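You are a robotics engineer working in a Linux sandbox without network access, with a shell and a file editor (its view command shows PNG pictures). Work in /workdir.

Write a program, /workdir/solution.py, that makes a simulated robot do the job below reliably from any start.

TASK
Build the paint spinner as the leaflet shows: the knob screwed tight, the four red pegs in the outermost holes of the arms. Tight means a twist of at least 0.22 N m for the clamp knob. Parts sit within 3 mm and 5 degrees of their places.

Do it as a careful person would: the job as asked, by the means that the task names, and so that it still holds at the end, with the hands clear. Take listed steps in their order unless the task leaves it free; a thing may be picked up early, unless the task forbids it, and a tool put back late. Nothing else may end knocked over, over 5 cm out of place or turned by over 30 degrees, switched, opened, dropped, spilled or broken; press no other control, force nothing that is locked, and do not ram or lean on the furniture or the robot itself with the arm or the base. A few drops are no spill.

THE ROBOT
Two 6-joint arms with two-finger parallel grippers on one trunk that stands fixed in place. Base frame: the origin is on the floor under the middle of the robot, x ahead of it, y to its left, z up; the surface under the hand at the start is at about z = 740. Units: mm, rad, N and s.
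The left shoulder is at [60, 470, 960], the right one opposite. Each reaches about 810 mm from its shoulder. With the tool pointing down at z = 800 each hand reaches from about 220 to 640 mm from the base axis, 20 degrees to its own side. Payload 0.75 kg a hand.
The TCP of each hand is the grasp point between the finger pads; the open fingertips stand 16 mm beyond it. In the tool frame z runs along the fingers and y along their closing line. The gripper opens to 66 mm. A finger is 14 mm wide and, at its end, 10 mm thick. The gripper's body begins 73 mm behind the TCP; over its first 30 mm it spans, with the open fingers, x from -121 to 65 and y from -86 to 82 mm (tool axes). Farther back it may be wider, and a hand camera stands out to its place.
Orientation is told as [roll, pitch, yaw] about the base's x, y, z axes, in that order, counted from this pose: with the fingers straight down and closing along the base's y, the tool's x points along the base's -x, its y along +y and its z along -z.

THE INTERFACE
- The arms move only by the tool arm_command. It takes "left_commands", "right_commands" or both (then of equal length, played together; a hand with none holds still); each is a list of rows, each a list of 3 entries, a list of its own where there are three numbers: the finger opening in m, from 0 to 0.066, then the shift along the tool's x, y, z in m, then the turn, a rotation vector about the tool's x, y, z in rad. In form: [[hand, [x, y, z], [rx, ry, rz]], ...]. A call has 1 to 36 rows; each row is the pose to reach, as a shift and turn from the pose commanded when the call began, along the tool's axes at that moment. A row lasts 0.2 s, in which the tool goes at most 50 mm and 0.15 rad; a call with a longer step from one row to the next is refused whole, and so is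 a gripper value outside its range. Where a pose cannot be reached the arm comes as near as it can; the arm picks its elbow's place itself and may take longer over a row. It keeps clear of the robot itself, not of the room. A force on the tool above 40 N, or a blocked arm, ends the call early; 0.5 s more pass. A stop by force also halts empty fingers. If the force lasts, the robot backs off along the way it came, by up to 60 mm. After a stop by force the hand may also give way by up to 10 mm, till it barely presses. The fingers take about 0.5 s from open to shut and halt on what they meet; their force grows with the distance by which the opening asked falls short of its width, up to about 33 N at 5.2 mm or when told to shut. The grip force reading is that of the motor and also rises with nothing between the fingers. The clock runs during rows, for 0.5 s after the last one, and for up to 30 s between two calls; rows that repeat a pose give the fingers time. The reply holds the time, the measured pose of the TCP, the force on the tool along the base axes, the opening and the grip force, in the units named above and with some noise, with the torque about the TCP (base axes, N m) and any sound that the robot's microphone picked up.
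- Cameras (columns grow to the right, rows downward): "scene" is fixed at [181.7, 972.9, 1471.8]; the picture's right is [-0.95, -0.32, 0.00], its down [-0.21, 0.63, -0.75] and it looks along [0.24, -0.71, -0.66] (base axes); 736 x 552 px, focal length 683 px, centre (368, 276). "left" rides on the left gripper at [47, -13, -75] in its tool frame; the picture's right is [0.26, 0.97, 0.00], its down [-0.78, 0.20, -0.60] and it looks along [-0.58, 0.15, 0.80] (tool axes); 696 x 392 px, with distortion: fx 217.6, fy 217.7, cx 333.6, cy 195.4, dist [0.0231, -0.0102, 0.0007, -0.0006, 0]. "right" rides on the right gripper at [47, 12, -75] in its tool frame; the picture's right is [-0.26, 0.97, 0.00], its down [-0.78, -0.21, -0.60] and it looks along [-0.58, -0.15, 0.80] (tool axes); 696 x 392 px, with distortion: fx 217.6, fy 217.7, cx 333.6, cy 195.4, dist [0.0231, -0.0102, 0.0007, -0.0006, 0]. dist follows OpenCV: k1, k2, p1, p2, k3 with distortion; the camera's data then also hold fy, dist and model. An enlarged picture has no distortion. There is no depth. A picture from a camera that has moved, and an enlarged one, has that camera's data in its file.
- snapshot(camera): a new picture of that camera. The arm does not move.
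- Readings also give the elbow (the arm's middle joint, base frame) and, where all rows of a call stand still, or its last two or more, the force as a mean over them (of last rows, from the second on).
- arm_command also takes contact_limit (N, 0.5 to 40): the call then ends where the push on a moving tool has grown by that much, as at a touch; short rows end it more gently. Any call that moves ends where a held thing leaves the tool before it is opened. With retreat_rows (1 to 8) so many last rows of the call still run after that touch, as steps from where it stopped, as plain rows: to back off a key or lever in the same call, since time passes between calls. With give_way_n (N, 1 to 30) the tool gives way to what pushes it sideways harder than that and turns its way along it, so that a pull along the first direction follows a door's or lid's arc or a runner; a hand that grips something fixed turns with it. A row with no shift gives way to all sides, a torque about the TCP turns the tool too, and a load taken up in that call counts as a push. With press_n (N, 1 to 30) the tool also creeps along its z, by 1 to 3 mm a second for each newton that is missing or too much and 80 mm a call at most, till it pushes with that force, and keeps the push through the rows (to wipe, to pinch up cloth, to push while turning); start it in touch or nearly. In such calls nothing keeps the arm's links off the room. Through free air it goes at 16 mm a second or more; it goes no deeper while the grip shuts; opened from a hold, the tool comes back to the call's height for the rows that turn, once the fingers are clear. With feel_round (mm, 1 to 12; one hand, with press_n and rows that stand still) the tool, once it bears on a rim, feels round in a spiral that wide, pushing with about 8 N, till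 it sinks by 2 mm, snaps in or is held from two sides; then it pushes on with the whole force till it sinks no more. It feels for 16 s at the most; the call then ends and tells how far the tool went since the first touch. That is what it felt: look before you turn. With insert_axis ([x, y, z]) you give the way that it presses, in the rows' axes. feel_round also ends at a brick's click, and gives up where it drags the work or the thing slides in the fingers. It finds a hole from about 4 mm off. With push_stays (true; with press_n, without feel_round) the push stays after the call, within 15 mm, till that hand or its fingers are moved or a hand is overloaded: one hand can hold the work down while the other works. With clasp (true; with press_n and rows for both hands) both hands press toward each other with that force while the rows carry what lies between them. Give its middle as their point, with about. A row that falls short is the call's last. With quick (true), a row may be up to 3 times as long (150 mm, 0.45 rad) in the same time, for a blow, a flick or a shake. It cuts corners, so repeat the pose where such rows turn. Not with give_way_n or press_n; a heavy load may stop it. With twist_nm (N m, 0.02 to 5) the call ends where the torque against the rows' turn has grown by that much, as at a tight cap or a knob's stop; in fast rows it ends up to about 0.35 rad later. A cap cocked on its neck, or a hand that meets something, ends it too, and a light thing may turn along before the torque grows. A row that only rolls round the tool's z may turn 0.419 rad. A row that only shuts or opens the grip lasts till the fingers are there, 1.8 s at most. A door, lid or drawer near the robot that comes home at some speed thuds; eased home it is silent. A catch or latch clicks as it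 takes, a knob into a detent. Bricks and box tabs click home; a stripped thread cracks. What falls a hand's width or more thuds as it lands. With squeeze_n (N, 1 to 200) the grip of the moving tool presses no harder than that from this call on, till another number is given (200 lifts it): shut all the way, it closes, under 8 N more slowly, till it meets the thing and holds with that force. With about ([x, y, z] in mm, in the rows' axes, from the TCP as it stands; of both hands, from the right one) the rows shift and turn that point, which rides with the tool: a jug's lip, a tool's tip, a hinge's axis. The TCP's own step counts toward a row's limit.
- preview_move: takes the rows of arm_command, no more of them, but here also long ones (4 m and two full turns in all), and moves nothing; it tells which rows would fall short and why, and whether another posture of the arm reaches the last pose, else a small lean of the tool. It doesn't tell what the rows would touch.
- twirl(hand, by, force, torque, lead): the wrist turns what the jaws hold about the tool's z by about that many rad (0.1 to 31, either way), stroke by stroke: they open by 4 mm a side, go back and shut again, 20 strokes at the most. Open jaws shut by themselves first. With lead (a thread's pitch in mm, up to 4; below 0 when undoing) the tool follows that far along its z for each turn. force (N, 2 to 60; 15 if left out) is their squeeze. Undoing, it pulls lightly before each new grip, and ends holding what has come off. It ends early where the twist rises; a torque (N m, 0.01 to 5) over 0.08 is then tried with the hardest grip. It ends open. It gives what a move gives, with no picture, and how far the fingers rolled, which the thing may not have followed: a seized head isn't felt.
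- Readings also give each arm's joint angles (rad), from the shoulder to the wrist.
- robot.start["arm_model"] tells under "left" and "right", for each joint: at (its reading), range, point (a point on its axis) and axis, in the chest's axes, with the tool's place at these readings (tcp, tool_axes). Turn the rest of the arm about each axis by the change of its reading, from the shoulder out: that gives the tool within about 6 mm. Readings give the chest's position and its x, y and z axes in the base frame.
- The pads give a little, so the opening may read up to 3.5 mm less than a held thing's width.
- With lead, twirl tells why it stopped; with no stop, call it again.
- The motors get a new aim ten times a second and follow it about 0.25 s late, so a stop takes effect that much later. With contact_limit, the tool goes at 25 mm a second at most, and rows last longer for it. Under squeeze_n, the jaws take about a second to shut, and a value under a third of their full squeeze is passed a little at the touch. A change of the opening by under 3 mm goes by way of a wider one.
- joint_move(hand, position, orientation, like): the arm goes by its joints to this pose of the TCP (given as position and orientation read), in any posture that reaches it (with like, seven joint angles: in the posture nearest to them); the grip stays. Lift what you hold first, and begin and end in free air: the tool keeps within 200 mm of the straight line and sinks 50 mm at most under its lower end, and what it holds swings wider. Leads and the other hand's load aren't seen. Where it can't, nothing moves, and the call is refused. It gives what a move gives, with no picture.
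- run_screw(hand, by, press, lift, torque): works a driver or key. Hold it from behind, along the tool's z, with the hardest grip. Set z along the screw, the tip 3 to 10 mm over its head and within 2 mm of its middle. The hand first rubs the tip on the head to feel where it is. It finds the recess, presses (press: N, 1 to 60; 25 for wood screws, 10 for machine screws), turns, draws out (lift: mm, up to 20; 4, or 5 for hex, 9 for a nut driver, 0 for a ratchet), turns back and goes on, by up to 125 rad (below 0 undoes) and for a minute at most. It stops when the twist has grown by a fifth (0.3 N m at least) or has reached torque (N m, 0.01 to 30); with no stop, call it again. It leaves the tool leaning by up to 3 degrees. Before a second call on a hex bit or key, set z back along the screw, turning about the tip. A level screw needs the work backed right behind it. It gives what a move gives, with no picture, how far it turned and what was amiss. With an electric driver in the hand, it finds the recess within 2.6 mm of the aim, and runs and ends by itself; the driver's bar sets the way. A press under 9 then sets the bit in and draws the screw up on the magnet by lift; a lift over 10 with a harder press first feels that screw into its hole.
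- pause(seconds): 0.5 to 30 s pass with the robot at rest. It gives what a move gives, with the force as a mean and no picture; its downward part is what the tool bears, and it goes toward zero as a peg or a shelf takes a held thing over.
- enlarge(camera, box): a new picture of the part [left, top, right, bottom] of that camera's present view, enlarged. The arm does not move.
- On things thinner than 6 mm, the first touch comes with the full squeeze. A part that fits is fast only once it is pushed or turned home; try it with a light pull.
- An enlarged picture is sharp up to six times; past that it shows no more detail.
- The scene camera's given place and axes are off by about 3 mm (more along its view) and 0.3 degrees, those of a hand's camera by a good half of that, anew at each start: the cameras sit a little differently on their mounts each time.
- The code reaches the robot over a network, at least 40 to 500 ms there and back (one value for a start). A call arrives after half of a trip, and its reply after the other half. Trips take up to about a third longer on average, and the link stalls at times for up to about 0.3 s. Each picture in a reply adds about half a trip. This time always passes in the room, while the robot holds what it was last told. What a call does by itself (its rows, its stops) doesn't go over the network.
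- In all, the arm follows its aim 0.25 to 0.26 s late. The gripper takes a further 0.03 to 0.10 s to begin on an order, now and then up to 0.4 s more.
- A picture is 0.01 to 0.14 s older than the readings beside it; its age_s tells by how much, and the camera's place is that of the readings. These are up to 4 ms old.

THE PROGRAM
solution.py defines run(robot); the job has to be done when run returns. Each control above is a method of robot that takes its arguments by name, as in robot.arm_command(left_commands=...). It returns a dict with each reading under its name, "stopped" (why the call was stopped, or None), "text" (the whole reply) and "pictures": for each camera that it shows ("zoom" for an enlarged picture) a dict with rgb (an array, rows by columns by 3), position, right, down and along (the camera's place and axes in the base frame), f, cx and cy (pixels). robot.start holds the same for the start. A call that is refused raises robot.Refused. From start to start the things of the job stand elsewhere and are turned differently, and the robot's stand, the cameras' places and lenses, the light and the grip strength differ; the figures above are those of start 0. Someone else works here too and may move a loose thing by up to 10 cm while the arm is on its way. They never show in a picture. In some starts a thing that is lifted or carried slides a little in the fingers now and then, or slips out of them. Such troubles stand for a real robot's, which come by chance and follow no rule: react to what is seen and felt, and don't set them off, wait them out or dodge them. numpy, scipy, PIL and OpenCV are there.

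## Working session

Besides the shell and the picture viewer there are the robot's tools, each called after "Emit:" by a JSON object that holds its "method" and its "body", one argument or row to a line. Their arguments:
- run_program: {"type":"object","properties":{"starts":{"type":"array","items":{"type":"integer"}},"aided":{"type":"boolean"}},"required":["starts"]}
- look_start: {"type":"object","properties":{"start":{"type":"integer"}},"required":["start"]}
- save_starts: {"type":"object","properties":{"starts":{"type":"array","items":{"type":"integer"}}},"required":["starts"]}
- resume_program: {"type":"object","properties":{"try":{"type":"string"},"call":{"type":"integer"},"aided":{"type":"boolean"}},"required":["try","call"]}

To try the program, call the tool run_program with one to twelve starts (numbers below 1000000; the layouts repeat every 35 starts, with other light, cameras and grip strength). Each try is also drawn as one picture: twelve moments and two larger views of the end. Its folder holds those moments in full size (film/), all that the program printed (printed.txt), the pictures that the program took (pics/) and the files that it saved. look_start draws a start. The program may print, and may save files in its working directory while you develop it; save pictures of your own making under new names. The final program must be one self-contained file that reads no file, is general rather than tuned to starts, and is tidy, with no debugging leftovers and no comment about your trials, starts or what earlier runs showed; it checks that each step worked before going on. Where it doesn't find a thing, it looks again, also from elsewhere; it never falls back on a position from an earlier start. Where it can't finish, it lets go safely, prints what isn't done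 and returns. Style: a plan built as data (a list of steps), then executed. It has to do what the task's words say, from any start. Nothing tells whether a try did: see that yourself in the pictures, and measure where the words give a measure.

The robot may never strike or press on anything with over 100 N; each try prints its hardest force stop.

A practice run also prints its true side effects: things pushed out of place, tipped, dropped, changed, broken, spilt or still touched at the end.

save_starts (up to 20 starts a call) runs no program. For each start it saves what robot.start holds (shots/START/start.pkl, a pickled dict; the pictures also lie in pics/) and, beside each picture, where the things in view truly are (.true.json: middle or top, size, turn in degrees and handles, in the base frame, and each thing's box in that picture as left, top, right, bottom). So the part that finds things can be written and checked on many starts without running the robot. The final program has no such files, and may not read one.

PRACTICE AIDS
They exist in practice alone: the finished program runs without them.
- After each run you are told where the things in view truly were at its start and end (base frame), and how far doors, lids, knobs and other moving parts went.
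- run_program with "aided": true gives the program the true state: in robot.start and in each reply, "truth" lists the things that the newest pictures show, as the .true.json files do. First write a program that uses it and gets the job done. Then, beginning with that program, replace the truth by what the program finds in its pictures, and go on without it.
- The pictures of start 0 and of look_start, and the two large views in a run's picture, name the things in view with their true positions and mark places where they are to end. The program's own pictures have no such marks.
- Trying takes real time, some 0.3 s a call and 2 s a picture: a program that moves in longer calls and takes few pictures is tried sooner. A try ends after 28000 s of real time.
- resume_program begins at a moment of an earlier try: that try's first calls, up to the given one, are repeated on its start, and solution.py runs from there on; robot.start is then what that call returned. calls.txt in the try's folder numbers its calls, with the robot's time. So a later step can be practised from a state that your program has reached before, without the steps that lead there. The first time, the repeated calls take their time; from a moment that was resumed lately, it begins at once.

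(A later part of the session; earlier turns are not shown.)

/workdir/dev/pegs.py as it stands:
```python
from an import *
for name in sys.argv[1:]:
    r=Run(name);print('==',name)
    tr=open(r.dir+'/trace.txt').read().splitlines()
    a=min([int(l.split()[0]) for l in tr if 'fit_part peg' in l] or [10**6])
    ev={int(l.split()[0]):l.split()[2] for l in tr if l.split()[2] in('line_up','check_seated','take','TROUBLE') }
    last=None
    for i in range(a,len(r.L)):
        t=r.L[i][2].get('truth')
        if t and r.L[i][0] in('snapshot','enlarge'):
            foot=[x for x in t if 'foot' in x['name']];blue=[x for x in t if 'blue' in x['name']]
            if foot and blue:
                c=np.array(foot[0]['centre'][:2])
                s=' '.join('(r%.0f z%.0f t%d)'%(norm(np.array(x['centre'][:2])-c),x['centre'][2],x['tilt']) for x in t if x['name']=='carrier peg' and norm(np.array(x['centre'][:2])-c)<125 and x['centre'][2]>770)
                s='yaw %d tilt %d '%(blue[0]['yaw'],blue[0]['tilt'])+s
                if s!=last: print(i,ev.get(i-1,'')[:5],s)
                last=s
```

Emit:
{"method": "run_program", "body": {
  "starts": [0,38,40,42,43,44,11,12,14,17],
  "aided": true
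}}

```text
start 0: the program ran to its end; ended at 1496 s after 1003 calls; force stops 0; side effects: none; picture: runs/030_start0/film.png
truly, at the start (base frame, mm): spinner foot middle [351.0, 153.0, 777.0], turned 6.0 degrees; splash bowl middle [455.0, 456.0, 788.0], turned 16.0 degrees; ball bearing middle [421.0, -148.0, 751.0], turned -161.0 degrees; spinner hub middle [310.0, -215.0, 772.0], turned 97.0 degrees; blue spinner arm middle [468.0, 30.0, 752.0], turned 175.0 degrees; orange spinner arm middle [495.0, -312.0, 752.0], turned -3.0 degrees; carrier peg middle [485.0, 169.0, 766.0], turned 154.0 degrees; carrier peg middle [590.0, -44.0, 766.0], turned -94.0 degrees; carrier peg middle [314.0, -14.0, 766.0], turned 11.0 degrees; carrier peg middle [610.0, 87.0, 766.0], turned -25.0 degrees; clamp knob middle [605.0, -177.0, 755.0], turned 69.0 degrees; spinner board middle [441.0, 133.0, 743.0], turned -91.0 degrees; peg holder middle [541.0, -159.0, 753.0], turned -91.0 degrees; spinner leaflet middle [747.0, 127.0, 873.0], turned -89.0 degrees
truly, at the end (base frame, mm): splash bowl middle [331.0, 211.0, 810.0], turned -38.0 degrees; spinner hub middle [330.0, 212.0, 812.0], turned 66.0 degrees; blue spinner arm middle [330.0, 212.0, 822.0], turned 67.0 degrees; orange spinner arm middle [330.0, 212.0, 822.0], turned 156.0 degrees; carrier peg middle [294.0, 127.0, 837.0], turned -173.0 degrees; carrier peg middle [246.0, 249.0, 837.0], turned -78.0 degrees; carrier peg middle [402.0, 268.0, 780.0], turned -8.0 degrees; carrier peg middle [414.0, 175.0, 837.0], turned -33.0 degrees; clamp knob middle [330.0, 212.0, 837.0], turned 43.0 degrees; teal t-shirt middle [300.0, -695.0, 762.0]
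put the hub on the bearing: the right hand was stopped: stopped in row 18 (right hand): the held thing left the tool; the commanded pose is now the measured one
lay the blue arm on the hub: the left hand was stopped: stopped in row 8 (left hand): the held thing left the tool; the commanded pose is now the measured one
put the pegs in the outermost holes: the peg is not in its place
put the pegs in the outermost holes: the peg is out of reach
put the pegs in the outermost holes: the peg is out of reach
put the pegs in the outermost holes: the peg is out of reach
put the pegs in the outermost holes: the peg is out of reach
put the pegs in the outermost holes: the peg is out of reach
not done: put the pegs in the outermost holes; take the hands away

start 38: the program ran to its end; ended at 1274 s after 764 calls; force stops 0; side effects: none; picture: runs/030_start38/film.png
truly, at the start (base frame, mm): spinner foot middle [541.0, 237.0, 777.0], turned 113.0 degrees; splash bowl middle [402.0, 515.0, 788.0], turned 125.0 degrees; ball bearing middle [404.0, -311.0, 745.0], turned 8.0 degrees; spinner hub middle [320.0, -112.0, 772.0], turned 20.0 degrees; blue spinner arm middle [425.0, -33.0, 752.0], turned 96.0 degrees; orange spinner arm middle [473.0, -95.0, 752.0], turned -90.0 degrees; carrier peg middle [518.0, 45.0, 766.0], turned 61.0 degrees; carrier peg middle [622.0, -5.0, 766.0], turned 135.0 degrees; carrier peg middle [614.0, -166.0, 766.0], turned 35.0 degrees; carrier peg middle [559.0, 122.0, 766.0], turned -143.0 degrees; clamp knob middle [359.0, 12.0, 755.0], turned -85.0 degrees; spinner board middle [448.0, 195.0, 743.0], turned -90.0 degrees; peg holder middle [553.0, -95.0, 753.0], turned -90.0 degrees
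truly, at the end (base frame, mm): splash bowl middle [368.0, 220.0, 810.0], turned 67.0 degrees; spinner hub middle [367.0, 219.0, 812.0], turned -27.0 degrees; blue spinner arm middle [367.0, 219.0, 822.0], turned 64.0 degrees; orange spinner arm middle [367.0, 219.0, 822.0], turned 154.0 degrees; carrier peg middle [327.0, 137.0, 837.0], turned -12.0 degrees; carrier peg middle [450.0, 179.0, 837.0], turned 152.0 degrees; carrier peg middle [284.0, 260.0, 837.0], turned 96.0 degrees; carrier peg middle [407.0, 302.0, 837.0], turned -51.0 degrees; clamp knob middle [367.0, 219.0, 837.0], turned -157.0 degrees; teal t-shirt middle [300.0, -645.0, 762.0]

start 40: the program ran to its end; ended at 1594 s after 1017 calls; force stops 0; side effects: none; picture: runs/030_start40/film.png
truly, at the start (base frame, mm): spinner foot middle [458.0, 62.0, 777.0], turned -147.0 degrees; splash bowl middle [418.0, 450.0, 788.0], turned -7.0 degrees; ball bearing middle [362.0, 225.0, 751.0], turned 151.0 degrees; spinner hub middle [319.0, -106.0, 772.0], turned -165.0 degrees; blue spinner arm middle [286.0, -370.0, 751.0], turned 95.0 degrees; orange spinner arm middle [473.0, -195.0, 752.0], turned -90.0 degrees; carrier peg middle [414.0, -245.0, 766.0], turned 9.0 degrees; carrier peg middle [562.0, -64.0, 766.0], turned 158.0 degrees; carrier peg middle [327.0, 11.0, 766.0], turned 26.0 degrees; carrier peg middle [337.0, -292.0, 766.0], turned 60.0 degrees; clamp knob middle [501.0, -339.0, 755.0], turned -78.0 degrees; spinner board middle [448.0, 95.0, 743.0], turned -90.0 degrees; peg holder middle [553.0, -195.0, 753.0], turned -90.0 degrees
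truly, at the end (base frame, mm): splash bowl middle [511.0, 145.0, 810.0], turned -53.0 degrees; spinner hub middle [512.0, 145.0, 812.0], turned 143.0 degrees; blue spinner arm middle [512.0, 144.0, 822.0], turned -126.0 degrees; orange spinner arm middle [512.0, 145.0, 822.0], turned -37.0 degrees; carrier peg middle [567.0, 218.0, 837.0], turned -138.0 degrees; carrier peg middle [457.0, 70.0, 837.0], turned -115.0 degrees; carrier peg middle [532.0, 109.0, 780.0], turned -95.0 degrees; carrier peg middle [438.0, 200.0, 837.0], turned 111.0 degrees; clamp knob middle [512.0, 145.0, 837.0], turned -84.0 degrees; teal t-shirt middle [300.0, -745.0, 762.0]
screw the knob tight: the knob is not between the fingers
put the pegs in the outermost holes: the peg is out of reach
put the pegs in the outermost holes: the peg is out of reach
put the pegs in the outermost holes: the peg is out of reach
put the pegs in the outermost holes: the peg is out of reach
put the pegs in the outermost holes: the peg is out of reach
put the pegs in the outermost holes: the peg is out of reach
not done: put the pegs in the outermost holes; take the hands away

start 42: the program ran to its end; ended at 1382 s after 919 calls; force stops 4, the hardest at 51 N; side effects: none; picture: runs/030_start42/film.png
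truly, at the start (base frame, mm): spinner foot middle [319.0, 322.0, 777.0], turned -49.0 degrees; splash bowl middle [413.0, 621.0, 788.0], turned -124.0 degrees; ball bearing middle [377.0, 174.0, 751.0], turned 9.0 degrees; spinner hub middle [438.0, -211.0, 766.0], turned 41.0 degrees; blue spinner arm middle [286.0, -148.0, 752.0], turned 93.0 degrees; orange spinner arm middle [473.0, 5.0, 752.0], turned -90.0 degrees; carrier peg middle [383.0, -118.0, 766.0], turned -58.0 degrees; carrier peg middle [476.0, 144.0, 766.0], turned 117.0 degrees; carrier peg middle [467.0, -128.0, 766.0], turned 45.0 degrees; carrier peg middle [509.0, -154.0, 766.0], turned 150.0 degrees; clamp knob middle [278.0, 143.0, 755.0], turned -33.0 degrees; spinner board middle [448.0, 295.0, 743.0], turned -90.0 degrees; peg holder middle [553.0, 5.0, 753.0], turned -90.0 degrees
truly, at the end (base frame, mm): splash bowl middle [342.0, 270.0, 810.0], turned -172.0 degrees; spinner hub middle [342.0, 270.0, 812.0], turned 8.0 degrees; blue spinner arm middle [342.0, 271.0, 822.0], turned 100.0 degrees; orange spinner arm middle [342.0, 270.0, 822.0], turned -171.0 degrees; carrier peg middle [357.0, 180.0, 837.0], turned -68.0 degrees; carrier peg middle [433.0, 285.0, 837.0], turned 153.0 degrees; carrier peg middle [251.0, 256.0, 837.0], turned 174.0 degrees; carrier peg middle [327.0, 361.0, 837.0], turned 166.0 degrees; clamp knob middle [342.0, 270.0, 837.0], turned -100.0 degrees; teal t-shirt middle [300.0, -545.0, 762.0]; spinner board middle [448.0, 295.0, 743.0], turned -90.0 degrees
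stand the foot within reach: the left hand was stopped: stopped in row 5 (left hand): the force on the tool passed its limit at 50 N (the readings are from after the stop); the commanded pose is now the measured one
stand the foot within reach: the left hand was stopped: stopped in row 6 (left hand): the force on the tool passed its limit at 51 N (the readings are from after the stop); the commanded pose is now the measured one
stand the foot within reach: the left hand was stopped: stopped in row 6 (left hand): the force on the tool passed its limit at 42 N (the readings are from after the stop); the commanded pose is now the measured one

start 43: the program ran to its end; ended at 1154 s after 778 calls; force stops 0; side effects: none; picture: runs/030_start43/film.png
truly, at the start (base frame, mm): spinner foot middle [525.0, 187.0, 777.0], turned -97.0 degrees; splash bowl middle [421.0, 451.0, 788.0], turned -176.0 degrees; ball bearing middle [313.0, -244.0, 751.0], turned 41.0 degrees; spinner hub middle [348.0, 6.0, 772.0], turned -165.0 degrees; blue spinner arm middle [418.0, -95.0, 752.0], turned -90.0 degrees; orange spinner arm middle [473.0, -95.0, 752.0], turned -90.0 degrees; carrier peg middle [272.0, -5.0, 766.0], turned 66.0 degrees; carrier peg middle [474.0, 67.0, 766.0], turned -92.0 degrees; carrier peg middle [509.0, -45.0, 766.0], turned -54.0 degrees; carrier peg middle [292.0, -156.0, 766.0], turned 163.0 degrees; clamp knob middle [444.0, -237.0, 755.0], turned 126.0 degrees; peg holder middle [553.0, -95.0, 753.0], turned -90.0 degrees; spinner board middle [448.0, 195.0, 743.0], turned -90.0 degrees
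truly, at the end (base frame, mm): splash bowl middle [399.0, 220.0, 810.0], turned 157.0 degrees; spinner hub middle [399.0, 219.0, 812.0], turned 146.0 degrees; blue spinner arm middle [399.0, 219.0, 822.0], turned -123.0 degrees; orange spinner arm middle [399.0, 219.0, 822.0], turned -35.0 degrees; carrier peg middle [449.0, 296.0, 837.0], turned -166.0 degrees; carrier peg middle [323.0, 272.0, 837.0], turned 156.0 degrees; carrier peg middle [474.0, 167.0, 837.0], turned -44.0 degrees; carrier peg middle [348.0, 143.0, 837.0], turned 129.0 degrees; clamp knob middle [399.0, 219.0, 837.0], turned 17.0 degrees; teal t-shirt middle [300.0, -645.0, 762.0]
put the bowl on the foot: the bowl is not where it was

start 44: the program ran to its end; ended at 1594 s after 1049 calls; force stops 0; side effects: none; picture: runs/030_start44/film.png
truly, at the start (base frame, mm): spinner foot middle [480.0, 286.0, 777.0], turned -11.0 degrees; splash bowl middle [408.0, 548.0, 788.0], turned -80.0 degrees; ball bearing middle [287.0, 225.0, 751.0], turned -129.0 degrees; spinner hub middle [283.0, 134.0, 772.0], turned -148.0 degrees; blue spinner arm middle [373.0, -144.0, 752.0], turned 85.0 degrees; orange spinner arm middle [481.0, -60.0, 752.0], turned 88.0 degrees; carrier peg middle [319.0, -23.0, 766.0], turned 136.0 degrees; carrier peg middle [333.0, 243.0, 766.0], turned -154.0 degrees; carrier peg middle [599.0, -80.0, 766.0], turned 127.0 degrees; carrier peg middle [324.0, -132.0, 766.0], turned -24.0 degrees; clamp knob middle [612.0, -190.0, 749.0], turned -177.0 degrees; spinner board middle [448.0, 295.0, 743.0], turned -90.0 degrees; peg holder middle [553.0, 5.0, 753.0], turned -90.0 degrees
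truly, at the end (base frame, mm): splash bowl middle [382.0, 229.0, 810.0], turned -128.0 degrees; spinner hub middle [382.0, 229.0, 812.0], turned -146.0 degrees; blue spinner arm middle [382.0, 229.0, 822.0], turned -56.0 degrees; orange spinner arm middle [382.0, 229.0, 822.0], turned 34.0 degrees; carrier peg middle [387.0, 120.0, 780.0], turned -68.0 degrees; carrier peg middle [459.0, 280.0, 837.0], turned -158.0 degrees; carrier peg middle [432.0, 134.0, 780.0], turned 110.0 degrees; carrier peg middle [330.0, 305.0, 837.0], turned 159.0 degrees; clamp knob middle [382.0, 229.0, 837.0], turned -143.0 degrees; teal t-shirt middle [300.0, -545.0, 762.0]; spinner board middle [448.0, 295.0, 743.0], turned -90.0 degrees
lay the orange arm across it: the orange arm is not seen in the fingers
put the pegs in the outermost holes: the peg is not in its place
put the pegs in the outermost holes: the peg is not in its place
put the pegs in the outermost holes: the peg is out of reach
put the pegs in the outermost holes: the peg is out of reach
put the pegs in the outermost holes: the peg is out of reach
put the pegs in the outermost holes: the peg is out of reach
not done: put the pegs in the outermost holes; take the hands away

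start 11: the program ran to its end; ended at 1749 s after 1159 calls; force stops 0; side effects: none; picture: runs/030_start11/film.png
truly, at the start (base frame, mm): spinner foot middle [528.0, -17.0, 777.0], turned 49.0 degrees; splash bowl middle [425.0, 266.0, 788.0], turned 3.0 degrees; ball bearing middle [518.0, -201.0, 751.0], turned 39.0 degrees; spinner hub middle [380.0, -13.0, 772.0], turned 117.0 degrees; blue spinner arm middle [323.0, -224.0, 752.0], turned 93.0 degrees; orange spinner arm middle [483.0, -408.0, 752.0], turned 14.0 degrees; carrier peg middle [687.0, -208.0, 760.0], turned -90.0 degrees; carrier peg middle [652.0, -173.0, 766.0], turned -131.0 degrees; carrier peg middle [380.0, -189.0, 766.0], turned 64.0 degrees; carrier peg middle [509.0, -343.0, 766.0], turned 160.0 degrees; clamp knob middle [549.0, -255.0, 755.0], turned 10.0 degrees; spinner board middle [495.0, 46.0, 743.0], turned -89.0 degrees; peg holder middle [604.0, -242.0, 753.0], turned -89.0 degrees
truly, at the end (base frame, mm): splash bowl middle [475.0, 189.0, 810.0], turned -7.0 degrees; spinner hub middle [475.0, 189.0, 812.0], turned 144.0 degrees; blue spinner arm middle [476.0, 189.0, 822.0], turned 55.0 degrees; orange spinner arm middle [476.0, 189.0, 822.0], turned 144.0 degrees; carrier peg middle [528.0, 265.0, 837.0], turned -39.0 degrees; carrier peg middle [423.0, 114.0, 837.0], turned 86.0 degrees; carrier peg middle [550.0, 136.0, 837.0], turned 100.0 degrees; carrier peg middle [453.0, 276.0, 792.0], turned -113.0 degrees; clamp knob middle [475.0, 189.0, 837.0], turned 57.0 degrees; teal t-shirt middle [350.0, -795.0, 762.0]
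put the pegs in the outermost holes: the peg does not go on
put the pegs in the outermost holes: the peg has slipped
put the pegs in the outermost holes: the peg is out of reach
put the pegs in the outermost holes: the peg is out of reach
put the pegs in the outermost holes: the peg is out of reach
put the pegs in the outermost holes: the peg is out of reach
not done: put the pegs in the outermost holes; take the hands away

start 12: the program ran to its end; ended at 1432 s after 990 calls; force stops 0; side effects: none; picture: runs/030_start12/film.png
truly, at the start (base frame, mm): spinner foot middle [605.0, 360.0, 777.0], turned -15.0 degrees; splash bowl middle [503.0, 654.0, 788.0], turned 50.0 degrees; ball bearing middle [348.0, 307.0, 751.0], turned 128.0 degrees; spinner hub middle [370.0, 74.0, 772.0], turned -81.0 degrees; blue spinner arm middle [468.0, 5.0, 752.0], turned -90.0 degrees; orange spinner arm middle [523.0, 5.0, 752.0], turned -90.0 degrees; carrier peg middle [397.0, -117.0, 766.0], turned -179.0 degrees; carrier peg middle [335.0, -154.0, 766.0], turned 106.0 degrees; carrier peg middle [642.0, 231.0, 766.0], turned -53.0 degrees; carrier peg middle [476.0, -135.0, 766.0], turned 14.0 degrees; clamp knob middle [456.0, 259.0, 755.0], turned -54.0 degrees; peg holder middle [603.0, 5.0, 753.0], turned -90.0 degrees; spinner board middle [498.0, 295.0, 743.0], turned -90.0 degrees
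truly, at the end (base frame, mm): splash bowl middle [389.0, 264.0, 810.0], turned 8.0 degrees; spinner hub middle [390.0, 264.0, 812.0], turned -122.0 degrees; blue spinner arm middle [390.0, 264.0, 822.0], turned -121.0 degrees; orange spinner arm middle [390.0, 264.0, 822.0], turned -31.0 degrees; carrier peg middle [343.0, 185.0, 837.0], turned 99.0 degrees; carrier peg middle [468.0, 216.0, 837.0], turned 148.0 degrees; carrier peg middle [436.0, 343.0, 837.0], turned 46.0 degrees; carrier peg middle [311.0, 311.0, 837.0], turned 69.0 degrees; clamp knob middle [390.0, 264.0, 837.0], turned -161.0 degrees; teal t-shirt middle [350.0, -545.0, 762.0]; spinner board middle [498.0, 295.0, 743.0], turned -90.0 degrees
put the hub on the bearing: something has been moved
put the pegs in the outermost holes: the peg is not seen in the fingers
put the pegs in the outermost holes: the peg has slipped
put the pegs in the outermost holes: the fingers closed to 0 mm on the peg

start 14: the program ran to its end; ended at 579 s after 392 calls; force stops 0; side effects: none; picture: runs/030_start14/film.png
truly, at the start (base frame, mm): spinner foot middle [387.0, 181.0, 777.0], turned 12.0 degrees; splash bowl middle [453.0, 439.0, 788.0], turned 1.0 degrees; ball bearing middle [416.0, -240.0, 751.0], turned 62.0 degrees; spinner hub middle [326.0, -299.0, 771.0], turned -156.0 degrees; blue spinner arm middle [468.0, -145.0, 752.0], turned -90.0 degrees; orange spinner arm middle [549.0, -321.0, 750.0], turned -15.0 degrees; carrier peg middle [546.0, -139.0, 766.0], turned -163.0 degrees; carrier peg middle [536.0, 35.0, 766.0], turned 19.0 degrees; carrier peg middle [339.0, -137.0, 766.0], turned 24.0 degrees; carrier peg middle [665.0, -159.0, 766.0], turned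 93.0 degrees; clamp knob middle [400.0, -122.0, 755.0], turned -102.0 degrees; spinner board middle [498.0, 145.0, 743.0], turned -90.0 degrees; peg holder middle [603.0, -145.0, 753.0], turned -90.0 degrees
truly, at the end (base frame, mm): spinner foot middle [387.0, 181.0, 777.0], turned 12.0 degrees; splash bowl middle [387.0, 181.0, 810.0], turned -38.0 degrees; ball bearing middle [387.0, 181.0, 787.0], turned 49.0 degrees; spinner hub middle [325.0, -299.0, 771.0], turned -156.0 degrees; blue spinner arm middle [468.0, -145.0, 752.0], turned -90.0 degrees; orange spinner arm middle [549.0, -321.0, 750.0], turned -15.0 degrees; carrier peg middle [546.0, -139.0, 766.0], turned -163.0 degrees; carrier peg middle [536.0, 35.0, 766.0], turned 19.0 degrees; carrier peg middle [339.0, -137.0, 766.0], turned 24.0 degrees; carrier peg middle [665.0, -159.0, 766.0], turned 93.0 degrees; clamp knob middle [400.0, -122.0, 755.0], turned -102.0 degrees; teal t-shirt middle [350.0, -695.0, 762.0]
put the bowl on the foot: the bowl is not seen in the fingers
put the bowl on the foot: the left hand was stopped: stopped in row 9 (left hand): the held thing left the tool; the commanded pose is now the measured one
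put the bowl on the foot: the bowl is not seen in the fingers
put the hub on the bearing: the hub is not where it was
put the hub on the bearing: the hub is not where it was
put the hub on the bearing: the hub is not where it was
put the hub on the bearing: the hub is not where it was
put the hub on the bearing: the hub is not where it was
put the hub on the bearing: the hub is not where it was
not done: put the hub on the bearing; lay the blue arm on the hub; lay the orange arm across it; set the knob on the stud; screw the knob tight; put the pegs in the outermost holes; take the hands away

start 17: the program ran to its end; ended at 1566 s after 1006 calls; force stops 0; side effects: none; picture: runs/030_start17/film.png
truly, at the start (base frame, mm): spinner foot middle [527.0, 347.0, 777.0], turned -84.0 degrees; splash bowl middle [400.0, 598.0, 788.0], turned 170.0 degrees; ball bearing middle [498.0, 110.0, 751.0], turned 23.0 degrees; spinner hub middle [401.0, 196.0, 772.0], turned 161.0 degrees; blue spinner arm middle [405.0, -47.0, 752.0], turned -90.0 degrees; orange spinner arm middle [669.0, -140.0, 746.0], turned -97.0 degrees; carrier peg middle [472.0, 180.0, 766.0], turned -84.0 degrees; carrier peg middle [344.0, 135.0, 766.0], turned 165.0 degrees; carrier peg middle [573.0, 228.0, 766.0], turned 87.0 degrees; carrier peg middle [469.0, -201.0, 766.0], turned 28.0 degrees; clamp knob middle [371.0, -211.0, 754.0], turned -11.0 degrees; spinner board middle [438.0, 243.0, 743.0], turned -90.0 degrees; peg holder middle [540.0, -48.0, 753.0], turned -90.0 degrees; spinner leaflet middle [739.0, 230.0, 873.0], turned -89.0 degrees
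truly, at the end (base frame, mm): splash bowl middle [326.0, 252.0, 810.0], turned 112.0 degrees; spinner hub middle [326.0, 252.0, 812.0], turned 85.0 degrees; blue spinner arm middle [326.0, 252.0, 822.0], turned -94.0 degrees; orange spinner arm middle [326.0, 252.0, 822.0], turned 175.0 degrees; carrier peg middle [333.0, 344.0, 837.0], turned -137.0 degrees; carrier peg middle [319.0, 160.0, 837.0], turned 120.0 degrees; carrier peg middle [363.0, 172.0, 780.0], turned -67.0 degrees; carrier peg middle [417.0, 244.0, 837.0], turned -107.0 degrees; clamp knob middle [326.0, 252.0, 837.0], turned -77.0 degrees; teal t-shirt middle [300.0, -595.0, 762.0]; spinner board middle [438.0, 243.0, 743.0], turned -90.0 degrees
lay the orange arm across it: the orange arm is not where it was
lay the orange arm across it: the orange arm has slipped
put the pegs in the outermost holes: the peg has slipped
put the pegs in the outermost holes: the peg is out of reach
put the pegs in the outermost holes: the peg is out of reach
put the pegs in the outermost holes: the peg is out of reach
put the pegs in the outermost holes: the peg is out of reach
put the pegs in the outermost holes: the peg is out of reach
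not done: put the pegs in the outermost holes; take the hands away
```

```bash
cd /workdir
cd dev && python pegs.py 030_start0 030_start40 030_start44 030_start11 030_start17 2>&1 | cut -c1-150 | awk '{k=$0; sub(/^[0-9]+ +/,"",k); print}' | head -230
```

```text
== 030_start0
631 check yaw 68 tilt 0 
655  yaw 68 tilt 0 (r86 z893 t1)
660  yaw 68 tilt 0 (r91 z859 t2)
665  yaw 68 tilt 0 (r92 z850 t1)
667  yaw 68 tilt 0 (r91 z849 t1)
671  yaw 68 tilt 0 (r91 z847 t1)
673  yaw 67 tilt 0 (r91 z844 t1)
675  yaw 67 tilt 0 (r91 z841 t1)
677  yaw 67 tilt 0 (r91 z839 t1)
681 check yaw 67 tilt 0 (r91 z837 t0)
700  yaw 67 tilt 0 (r69 z885 t1) (r91 z837 t0)
705  yaw 67 tilt 0 (r92 z859 t0) (r91 z837 t0)
708  yaw 67 tilt 0 (r92 z850 t1) (r91 z837 t0)
710  yaw 67 tilt 0 (r93 z850 t1) (r91 z837 t0)
712  yaw 67 tilt 0 (r93 z846 t1) (r91 z837 t0)
714  yaw 67 tilt 0 (r93 z842 t1) (r91 z837 t0)
716  yaw 67 tilt 0 (r93 z840 t1) (r91 z837 t0)
718  yaw 67 tilt 0 (r93 z838 t1) (r91 z837 t0)
722 check yaw 67 tilt 0 (r93 z837 t0) (r92 z837 t0)
757  yaw 67 tilt 0 (r93 z837 t0) (r92 z837 t0) (r108 z892 t1)
761  yaw 67 tilt 0 (r93 z837 t0) (r92 z837 t0) (r91 z860 t1)
766  yaw 67 tilt 0 (r93 z837 t0) (r92 z837 t0) (r91 z852 t0)
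768  yaw 67 tilt 0 (r93 z837 t0) (r92 z837 t0) (r91 z848 t0)
770  yaw 66 tilt 1 (r93 z837 t1) (r91 z837 t1) (r92 z846 t0)
772  yaw 66 tilt 2 (r93 z837 t2) (r92 z838 t2) (r92 z845 t0)
777  yaw 66 tilt 0 (r92 z837 t0) (r92 z837 t0) (r107 z893 t0)
781  yaw 66 tilt 0 (r92 z837 t0) (r92 z837 t0) (r91 z859 t1)
786  yaw 66 tilt 0 (r92 z837 t0) (r92 z837 t0) (r90 z850 t0)
788  yaw 66 tilt 0 (r92 z837 t0) (r92 z837 t0) (r91 z847 t0)
790  yaw 66 tilt 0 (r92 z837 t0) (r91 z837 t0) (r92 z846 t0)
792  yaw 66 tilt 1 (r93 z837 t1) (r92 z837 t1) (r92 z844 t0)
797  yaw 66 tilt 0 (r93 z837 t0) (r90 z780 t90) (r105 z894 t0)
801  yaw 66 tilt 0 (r93 z837 t0) (r90 z780 t90) (r90 z861 t1)
806  yaw 66 tilt 0 (r93 z837 t0) (r90 z780 t90) (r89 z850 t1)
808  yaw 66 tilt 0 (r93 z837 t0) (r90 z780 t90) (r90 z849 t1)
810  yaw 66 tilt 0 (r92 z837 t0) (r90 z780 t90) (r90 z847 t1)
812  yaw 65 tilt 2 (r93 z837 t2) (r90 z780 t90) (r91 z845 t1)
817  yaw 66 tilt 0 (r92 z837 t0) (r90 z780 t90) (r106 z893 t2)
821  yaw 66 tilt 0 (r92 z837 t0) (r90 z780 t90) (r90 z860 t1)
826  yaw 66 tilt 0 (r92 z837 t0) (r90 z780 t90) (r91 z851 t1)
828  yaw 66 tilt 0 (r92 z837 t0) (r90 z780 t90) (r93 z849 t1)
830  yaw 66 tilt 0 (r92 z837 t0) (r90 z780 t90) (r91 z844 t1)
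832  yaw 66 tilt 0 (r93 z837 t0) (r90 z780 t90) (r91 z842 t1)
834  yaw 66 tilt 0 (r93 z837 t0) (r90 z780 t90) (r91 z840 t1)
838 check yaw 66 tilt 0 (r93 z837 t0) (r90 z780 t90) (r91 z837 t0)
895  yaw 66 tilt 0 (r93 z837 t0) (r85 z894 t0) (r90 z780 t90) (r91 z837 t0)
899  yaw 66 tilt 0 (r93 z837 t0) (r93 z860 t1) (r90 z780 t90) (r91 z837 t0)
904  yaw 66 tilt 0 (r93 z837 t0) (r94 z850 t1) (r90 z780 t90) (r91 z837 t0)
906  yaw 66 tilt 0 (r93 z837 t0) (r94 z849 t1) (r90 z780 t90) (r91 z837 t0)
908  yaw 66 tilt 0 (r93 z837 t0) (r94 z848 t2) (r90 z780 t90) (r91 z837 t0)
910  yaw 66 tilt 1 (r92 z837 t1) (r93 z845 t2) (r90 z780 t90) (r91 z838 t1)
912  yaw 67 tilt 0 (r92 z837 t0) (r93 z843 t1) (r90 z780 t90) (r91 z837 t0)
914  yaw 67 tilt 0 (r93 z837 t0) (r93 z840 t2) (r90 z780 t90) (r91 z837 t0)
916  yaw 67 tilt 0 (r93 z837 t0) (r93 z838 t2) (r90 z780 t90) (r91 z837 t0)
920 check yaw 67 tilt 0 (r93 z837 t0) (r93 z837 t0) (r90 z780 t90) (r91 z837 t0)
== 030_start40
658 check yaw -127 tilt 0 
676  yaw -127 tilt 0 (r89 z886 t2)
677  yaw -127 tilt 0 (r89 z889 t1)
681  yaw -127 tilt 0 (r95 z858 t1)
686  yaw -126 tilt 0 (r93 z847 t2)
688  yaw -126 tilt 1 (r94 z843 t2)
690  yaw -126 tilt 2 (r92 z835 t2)
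694 check yaw -126 tilt 0 (r92 z837 t0)
719  yaw -126 tilt 0 (r102 z893 t0) (r92 z837 t0)
720  yaw -126 tilt 0 (r102 z894 t0) (r92 z837 t0)
724  yaw -126 tilt 0 (r91 z864 t0) (r92 z837 t0)
729  yaw -126 tilt 0 (r93 z848 t1) (r91 z837 t0)
731  yaw -126 tilt 0 (r89 z851 t1) (r91 z837 t0)
733  yaw -126 tilt 0 (r93 z848 t1) (r91 z837 t0)
735  yaw -126 tilt 0 (r90 z850 t1) (r91 z837 t0)
737  yaw -126 tilt 0 (r92 z848 t1) (r92 z837 t0)
739  yaw -126 tilt 0 (r93 z845 t1) (r92 z837 t0)
741  yaw -127 tilt 1 (r94 z838 t1) (r92 z837 t1)
743  yaw -127 tilt 1 (r94 z836 t1) (r91 z837 t1)
747 check yaw -126 tilt 0 (r92 z837 t0) (r92 z837 t0)
798  yaw -126 tilt 0 (r112 z890 t1) (r92 z837 t0) (r92 z837 t0)
803  yaw -126 tilt 0 (r91 z852 t1) (r92 z837 t0) (r92 z837 t0)
808  yaw -126 tilt 0 (r93 z851 t1) (r92 z837 t0) (r92 z837 t0)
810  yaw -126 tilt 0 (r92 z847 t1) (r92 z837 t0) (r92 z837 t0)
812  yaw -126 tilt 0 (r91 z841 t1) (r92 z837 t0) (r92 z837 t0)
814  yaw -126 tilt 0 (r91 z839 t1) (r92 z837 t0) (r92 z837 t0)
816  yaw -126 tilt 0 (r91 z837 t1) (r92 z837 t0) (r92 z837 t0)
820 check yaw -126 tilt 0 (r92 z837 t0) (r92 z837 t0) (r92 z837 t0)
872  yaw -126 tilt 0 (r92 z837 t0) (r92 z837 t0) (r92 z837 t0) (r86 z886 t1)
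873  yaw -126 tilt 0 (r92 z837 t0) (r92 z837 t0) (r92 z837 t0) (r87 z886 t1)
877  yaw -126 tilt 0 (r92 z837 t0) (r92 z837 t0) (r92 z837 t0) (r93 z857 t1)
881  yaw -126 tilt 0 (r92 z837 t0) (r92 z837 t0) (r92 z837 t0) (r92 z848 t2)
883  yaw -126 tilt 0 (r92 z837 t0) (r92 z837 t0) (r92 z837 t0) (r91 z847 t2)
885  yaw -126 tilt 0 (r91 z837 t5) (r92 z837 t1) (r92 z837 t0) (r92 z843 t2)
887  yaw -126 tilt 0 (r92 z837 t0) (r92 z837 t0) (r36 z780 t90) (r92 z840 t1)
889  yaw -126 tilt 0 (r92 z837 t0) (r92 z837 t0) (r42 z780 t90) (r92 z838 t1)
891  yaw -126 tilt 1 (r92 z837 t1) (r92 z837 t1) (r42 z780 t90) (r92 z836 t1)
893  yaw -126 tilt 3 (r92 z838 t3) (r92 z837 t3) (r42 z780 t90) (r93 z834 t1)
895  yaw -126 tilt 2 (r92 z838 t2) (r92 z837 t2) (r42 z780 t90) (r92 z835 t1)
897  yaw -126 tilt 1 (r92 z837 t1) (r92 z837 t1) (r42 z780 t90) (r92 z836 t1)
899  yaw -126 tilt 2 (r92 z837 t2) (r92 z837 t2) (r42 z780 t90) (r91 z835 t2)
903  yaw -126 tilt 1 (r92 z837 t1) (r92 z837 t1) (r42 z780 t90) (r91 z836 t3)
905  yaw -126 tilt 2 (r92 z837 t2) (r92 z837 t2) (r42 z780 t90) (r91 z836 t4)
907  yaw -126 tilt 1 (r92 z837 t1) (r92 z837 t1) (r42 z780 t90) (r90 z836 t5)
909  yaw -126 tilt 2 (r91 z837 t2) (r93 z837 t2) (r41 z780 t90) (r91 z836 t5)
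911  yaw -126 tilt 0 (r92 z837 t0) (r92 z837 t0) (r41 z780 t90) (r91 z837 t5)
915 check yaw -126 tilt 0 (r91 z837 t0) (r93 z837 t0) (r41 z780 t90) (r92 z837 t0)
== 030_start44
767 check yaw -94 tilt 0 
786  yaw -94 tilt 0 (r114 z887 t1)
787  yaw -94 tilt 0 (r113 z887 t1)
791  yaw -94 tilt 0 (r93 z856 t4)
796  yaw -94 tilt 0 (r92 z850 t1)
798  yaw -94 tilt 0 (r91 z849 t1)
800  yaw -94 tilt 0 (r92 z847 t1)
802  yaw -94 tilt 0 (r91 z844 t1)
804  yaw -94 tilt 0 (r91 z840 t1)
806  yaw -94 tilt 0 (r91 z838 t1)
810 check yaw -94 tilt 0 (r91 z837 t0)
829  yaw -94 tilt 0 (r91 z837 t0) (r109 z891 t1)
834  yaw -94 tilt 0 (r91 z837 t0) (r91 z857 t1)
838  yaw -94 tilt 0 (r91 z837 t0) (r92 z850 t1)
840  yaw -94 tilt 0 (r91 z837 t0) (r92 z847 t1)
842  yaw -94 tilt 0 (r91 z837 t0) (r92 z844 t1)
844  yaw -94 tilt 0 (r91 z837 t0) (r92 z841 t1)
846  yaw -94 tilt 0 (r91 z837 t0) (r92 z838 t1)
850 check yaw -93 tilt 0 (r91 z837 t0) (r91 z837 t0)
870  yaw -93 tilt 0 (r91 z837 t0) (r91 z837 t0) (r105 z892 t3)
871  yaw -93 tilt 0 (r91 z837 t0) (r91 z837 t0) (r106 z892 t3)
874  yaw -93 tilt 0 (r91 z837 t0) (r91 z837 t0) (r94 z860 t0)
877  yaw -93 tilt 0 (r91 z837 t0) (r91 z837 t0) (r93 z851 t0)
879  yaw -93 tilt 0 (r91 z837 t0) (r91 z837 t0) (r92 z851 t0)
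881  yaw -93 tilt 0 (r91 z837 t0) (r91 z837 t0) (r92 z851 t1)
883  yaw -93 tilt 0 (r91 z837 t0) (r91 z837 t0) (r93 z848 t1)
885  yaw -93 tilt 0 (r91 z837 t0) (r91 z837 t0) (r92 z845 t1)
887  yaw -94 tilt 0 (r91 z837 t0) (r91 z837 t0) (r92 z844 t2)
889  yaw -94 tilt 0 (r91 z837 t0) (r91 z837 t0) (r92 z841 t2)
891  yaw -94 tilt 0 (r91 z837 t0) (r91 z837 t0) (r92 z838 t2)
895 check yaw -94 tilt 0 (r91 z837 t0) (r91 z837 t0) (r92 z837 t0)
928  yaw -94 tilt 0 (r91 z837 t0) (r91 z837 t0) (r103 z892 t1) (r92 z837 t0)
933  yaw -82 tilt 4 (r93 z832 t1) (r92 z837 t4) (r93 z854 t0) (r89 z850 t14)
938  yaw -82 tilt 5 (r93 z830 t1) (r92 z837 t5) (r92 z853 t2) (r88 z847 t5)
943  yaw -83 tilt 0 (r91 z837 t0) (r92 z837 t0) (r103 z888 t3) (r93 z837 t0)
948  yaw -55 tilt 0 (r94 z843 t26) (r91 z837 t0) (r92 z856 t3) (r92 z837 t0)
953  yaw -55 tilt 0 (r94 z843 t26) (r91 z837 t0) (r92 z846 t2) (r92 z837 t0)
958  yaw -55 tilt 0 (r94 z843 t26) (r91 z837 t0) (r96 z892 t2) (r92 z837 t0)
963  yaw -55 tilt 0 (r93 z843 t25) (r91 z837 t0) (r109 z850 t2) (r92 z837 t0)
968  yaw -55 tilt 0 (r94 z843 t26) (r91 z837 t0) (r112 z848 t4) (r92 z837 t0)
973  yaw -55 tilt 0 (r94 z842 t27) (r91 z837 t0) (r117 z883 t4) (r92 z837 t0)
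974  yaw -55 tilt 0 (r94 z842 t27) (r91 z837 t0) (r118 z882 t4) (r92 z837 t0)
978  yaw -55 tilt 0 (r94 z842 t27) (r92 z837 t0) (r110 z861 t3) (r92 z837 t0)
983  yaw -55 tilt 0 (r94 z842 t28) (r92 z837 t0) (r111 z829 t4) (r92 z837 t0)
985  yaw -55 tilt 0 (r94 z842 t28) (r92 z837 t0) (r109 z832 t4) (r92 z837 t0)
987  yaw -55 tilt 0 (r94 z842 t28) (r92 z837 t0) (r110 z831 t3) (r92 z837 t0)
991  yaw -55 tilt 0 (r94 z842 t29) (r92 z837 t0) (r110 z831 t3) (r92 z837 t0)
997  yaw -55 tilt 0 (r95 z842 t30) (r92 z837 t0) (r110 z831 t3) (r92 z837 t0)
999  yaw -55 tilt 0 (r95 z842 t30) (r92 z837 t0) (r111 z830 t3) (r92 z837 t0)
1001  yaw -55 tilt 0 (r95 z842 t31) (r92 z837 t0) (r111 z830 t3) (r92 z837 t0)
1005 check yaw -56 tilt 0 (r109 z780 t90) (r92 z837 t0) (r107 z780 t90) (r92 z837 t0)
== 030_start11
734 check yaw 52 tilt 0 
784  yaw 52 tilt 0 (r111 z892 t1)
788  yaw 52 tilt 0 (r93 z861 t0)
793  yaw 52 tilt 0 (r92 z853 t0)
795  yaw 52 tilt 0 (r93 z849 t0)
797  yaw 52 tilt 0 (r93 z846 t0)
799  yaw 51 tilt 0 (r93 z844 t0)
801  yaw 51 tilt 0 (r92 z841 t0)
803  yaw 51 tilt 0 (r92 z837 t0)
828  yaw 51 tilt 0 (r103 z895 t0) (r92 z837 t0)
829  yaw 51 tilt 0 (r102 z895 t0) (r92 z837 t0)
833  yaw 51 tilt 0 (r91 z853 t2) (r92 z837 t0)
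838  yaw 52 tilt 0 (r91 z846 t3) (r92 z837 t0)
840  yaw 52 tilt 1 (r89 z846 t3) (r92 z837 t1)
845  yaw 52 tilt 0 (r102 z890 t3) (r92 z837 t0)
850  yaw 52 tilt 0 (r90 z863 t2) (r92 z837 t0)
855  yaw 52 tilt 0 (r91 z851 t2) (r92 z837 t0)
857  yaw 52 tilt 0 (r91 z847 t2) (r92 z837 t0)
859  yaw 52 tilt 0 (r90 z845 t3) (r92 z837 t0)
861  yaw 52 tilt 0 (r90 z839 t3) (r92 z837 t0)
863  yaw 52 tilt 0 (r90 z839 t4) (r92 z837 t0)
865  yaw 52 tilt 0 (r90 z838 t5) (r92 z837 t0)
867  yaw 52 tilt 0 (r90 z837 t5) (r92 z837 t0)
872  yaw 53 tilt 0 (r101 z892 t6) (r92 z837 t0)
877  yaw 53 tilt 0 (r90 z856 t2) (r92 z837 t0)
880  yaw 53 tilt 0 (r92 z849 t3) (r92 z837 t0)
882  yaw 53 tilt 0 (r90 z848 t3) (r92 z837 t0)
884  yaw 53 tilt 1 (r90 z846 t3) (r93 z837 t1)
889  yaw 54 tilt 0 (r103 z891 t3) (r92 z837 t0)
893  yaw 54 tilt 0 (r89 z859 t5) (r92 z837 t0)
896  yaw 54 tilt 0 (r94 z850 t1) (r92 z837 t0)
898  yaw 54 tilt 0 (r97 z850 t1) (r92 z837 t0)
900  yaw 54 tilt 1 (r99 z847 t1) (r92 z837 t1)
933  yaw 54 tilt 0 (r92 z837 t0)
959  yaw 54 tilt 0 (r82 z882 t0) (r92 z837 t0)
964  yaw 54 tilt 0 (r91 z859 t1) (r92 z837 t0)
967  yaw 54 tilt 0 (r92 z851 t1) (r92 z837 t0)
969  yaw 54 tilt 0 (r92 z848 t1) (r92 z837 t0)
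971  yaw 54 tilt 0 (r92 z845 t1) (r92 z837 t0)
973  yaw 54 tilt 0 (r92 z842 t1) (r92 z837 t0)
975  yaw 54 tilt 0 (r92 z840 t1) (r92 z837 t0)
977  yaw 54 tilt 0 (r92 z838 t1) (r92 z837 t0)
981 check yaw 54 tilt 0 (r92 z837 t0) (r92 z837 t0)
1039  yaw 54 tilt 0 (r109 z887 t1) (r92 z837 t0) (r92 z837 t0)
1044  yaw 54 tilt 0 (r92 z857 t1) (r92 z837 t0) (r92 z837 t0)
1049  yaw 54 tilt 0 (r92 z851 t1) (r92 z837 t0) (r92 z837 t0)
1051  yaw 54 tilt 0 (r92 z847 t1) (r92 z837 t0) (r92 z837 t0)
1053  yaw 54 tilt 0 (r92 z844 t1) (r91 z837 t0) (r92 z837 t0)
1055  yaw 54 tilt 0 (r92 z842 t1) (r91 z837 t0) (r92 z837 t0)
1057  yaw 55 tilt 0 (r93 z837 t1) (r90 z837 t0) (r92 z837 t0)
1061 check yaw 55 tilt 0 (r93 z837 t0) (r91 z837 t0) (r92 z837 t0)
1121  yaw 55 tilt 0 (r93 z837 t0) (r91 z837 t0) (r92 z837 t0) (r90 z792 t0)
== 030_start17
635 check yaw -96 tilt 0 
652  yaw -96 tilt 0 (r112 z885 t1)
657  yaw -96 tilt 0 (r90 z856 t4)
662  yaw -96 tilt 0 (r91 z850 t1)
664  yaw -96 tilt 1 (r89 z847 t2)
669  yaw -96 tilt 0 (r109 z885 t2)
674  yaw -96 tilt 0 (r91 z856 t4)
679  yaw -96 tilt 0 (r88 z849 t1)
681  yaw -96 tilt 0 (r92 z849 t1)
683  yaw -96 tilt 0 (r92 z847 t1)
685  yaw -96 tilt 0 (r92 z844 t1)
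687  yaw -96 tilt 0 (r92 z841 t1)
689  yaw -96 tilt 0 (r92 z839 t1)
691  yaw -96 tilt 0 (r92 z838 t1)
695 check yaw -96 tilt 0 (r91 z837 t0)
713  yaw -96 tilt 0 (r91 z837 t0) (r115 z888 t1)
717  yaw -96 tilt 0 (r91 z837 t0) (r94 z862 t1)
722  yaw -96 tilt 0 (r91 z837 t0) (r92 z850 t1)
726  yaw -96 tilt 0 (r91 z837 t0) (r93 z848 t1)
728  yaw -95 tilt 0 (r92 z837 t0) (r93 z846 t1)
```

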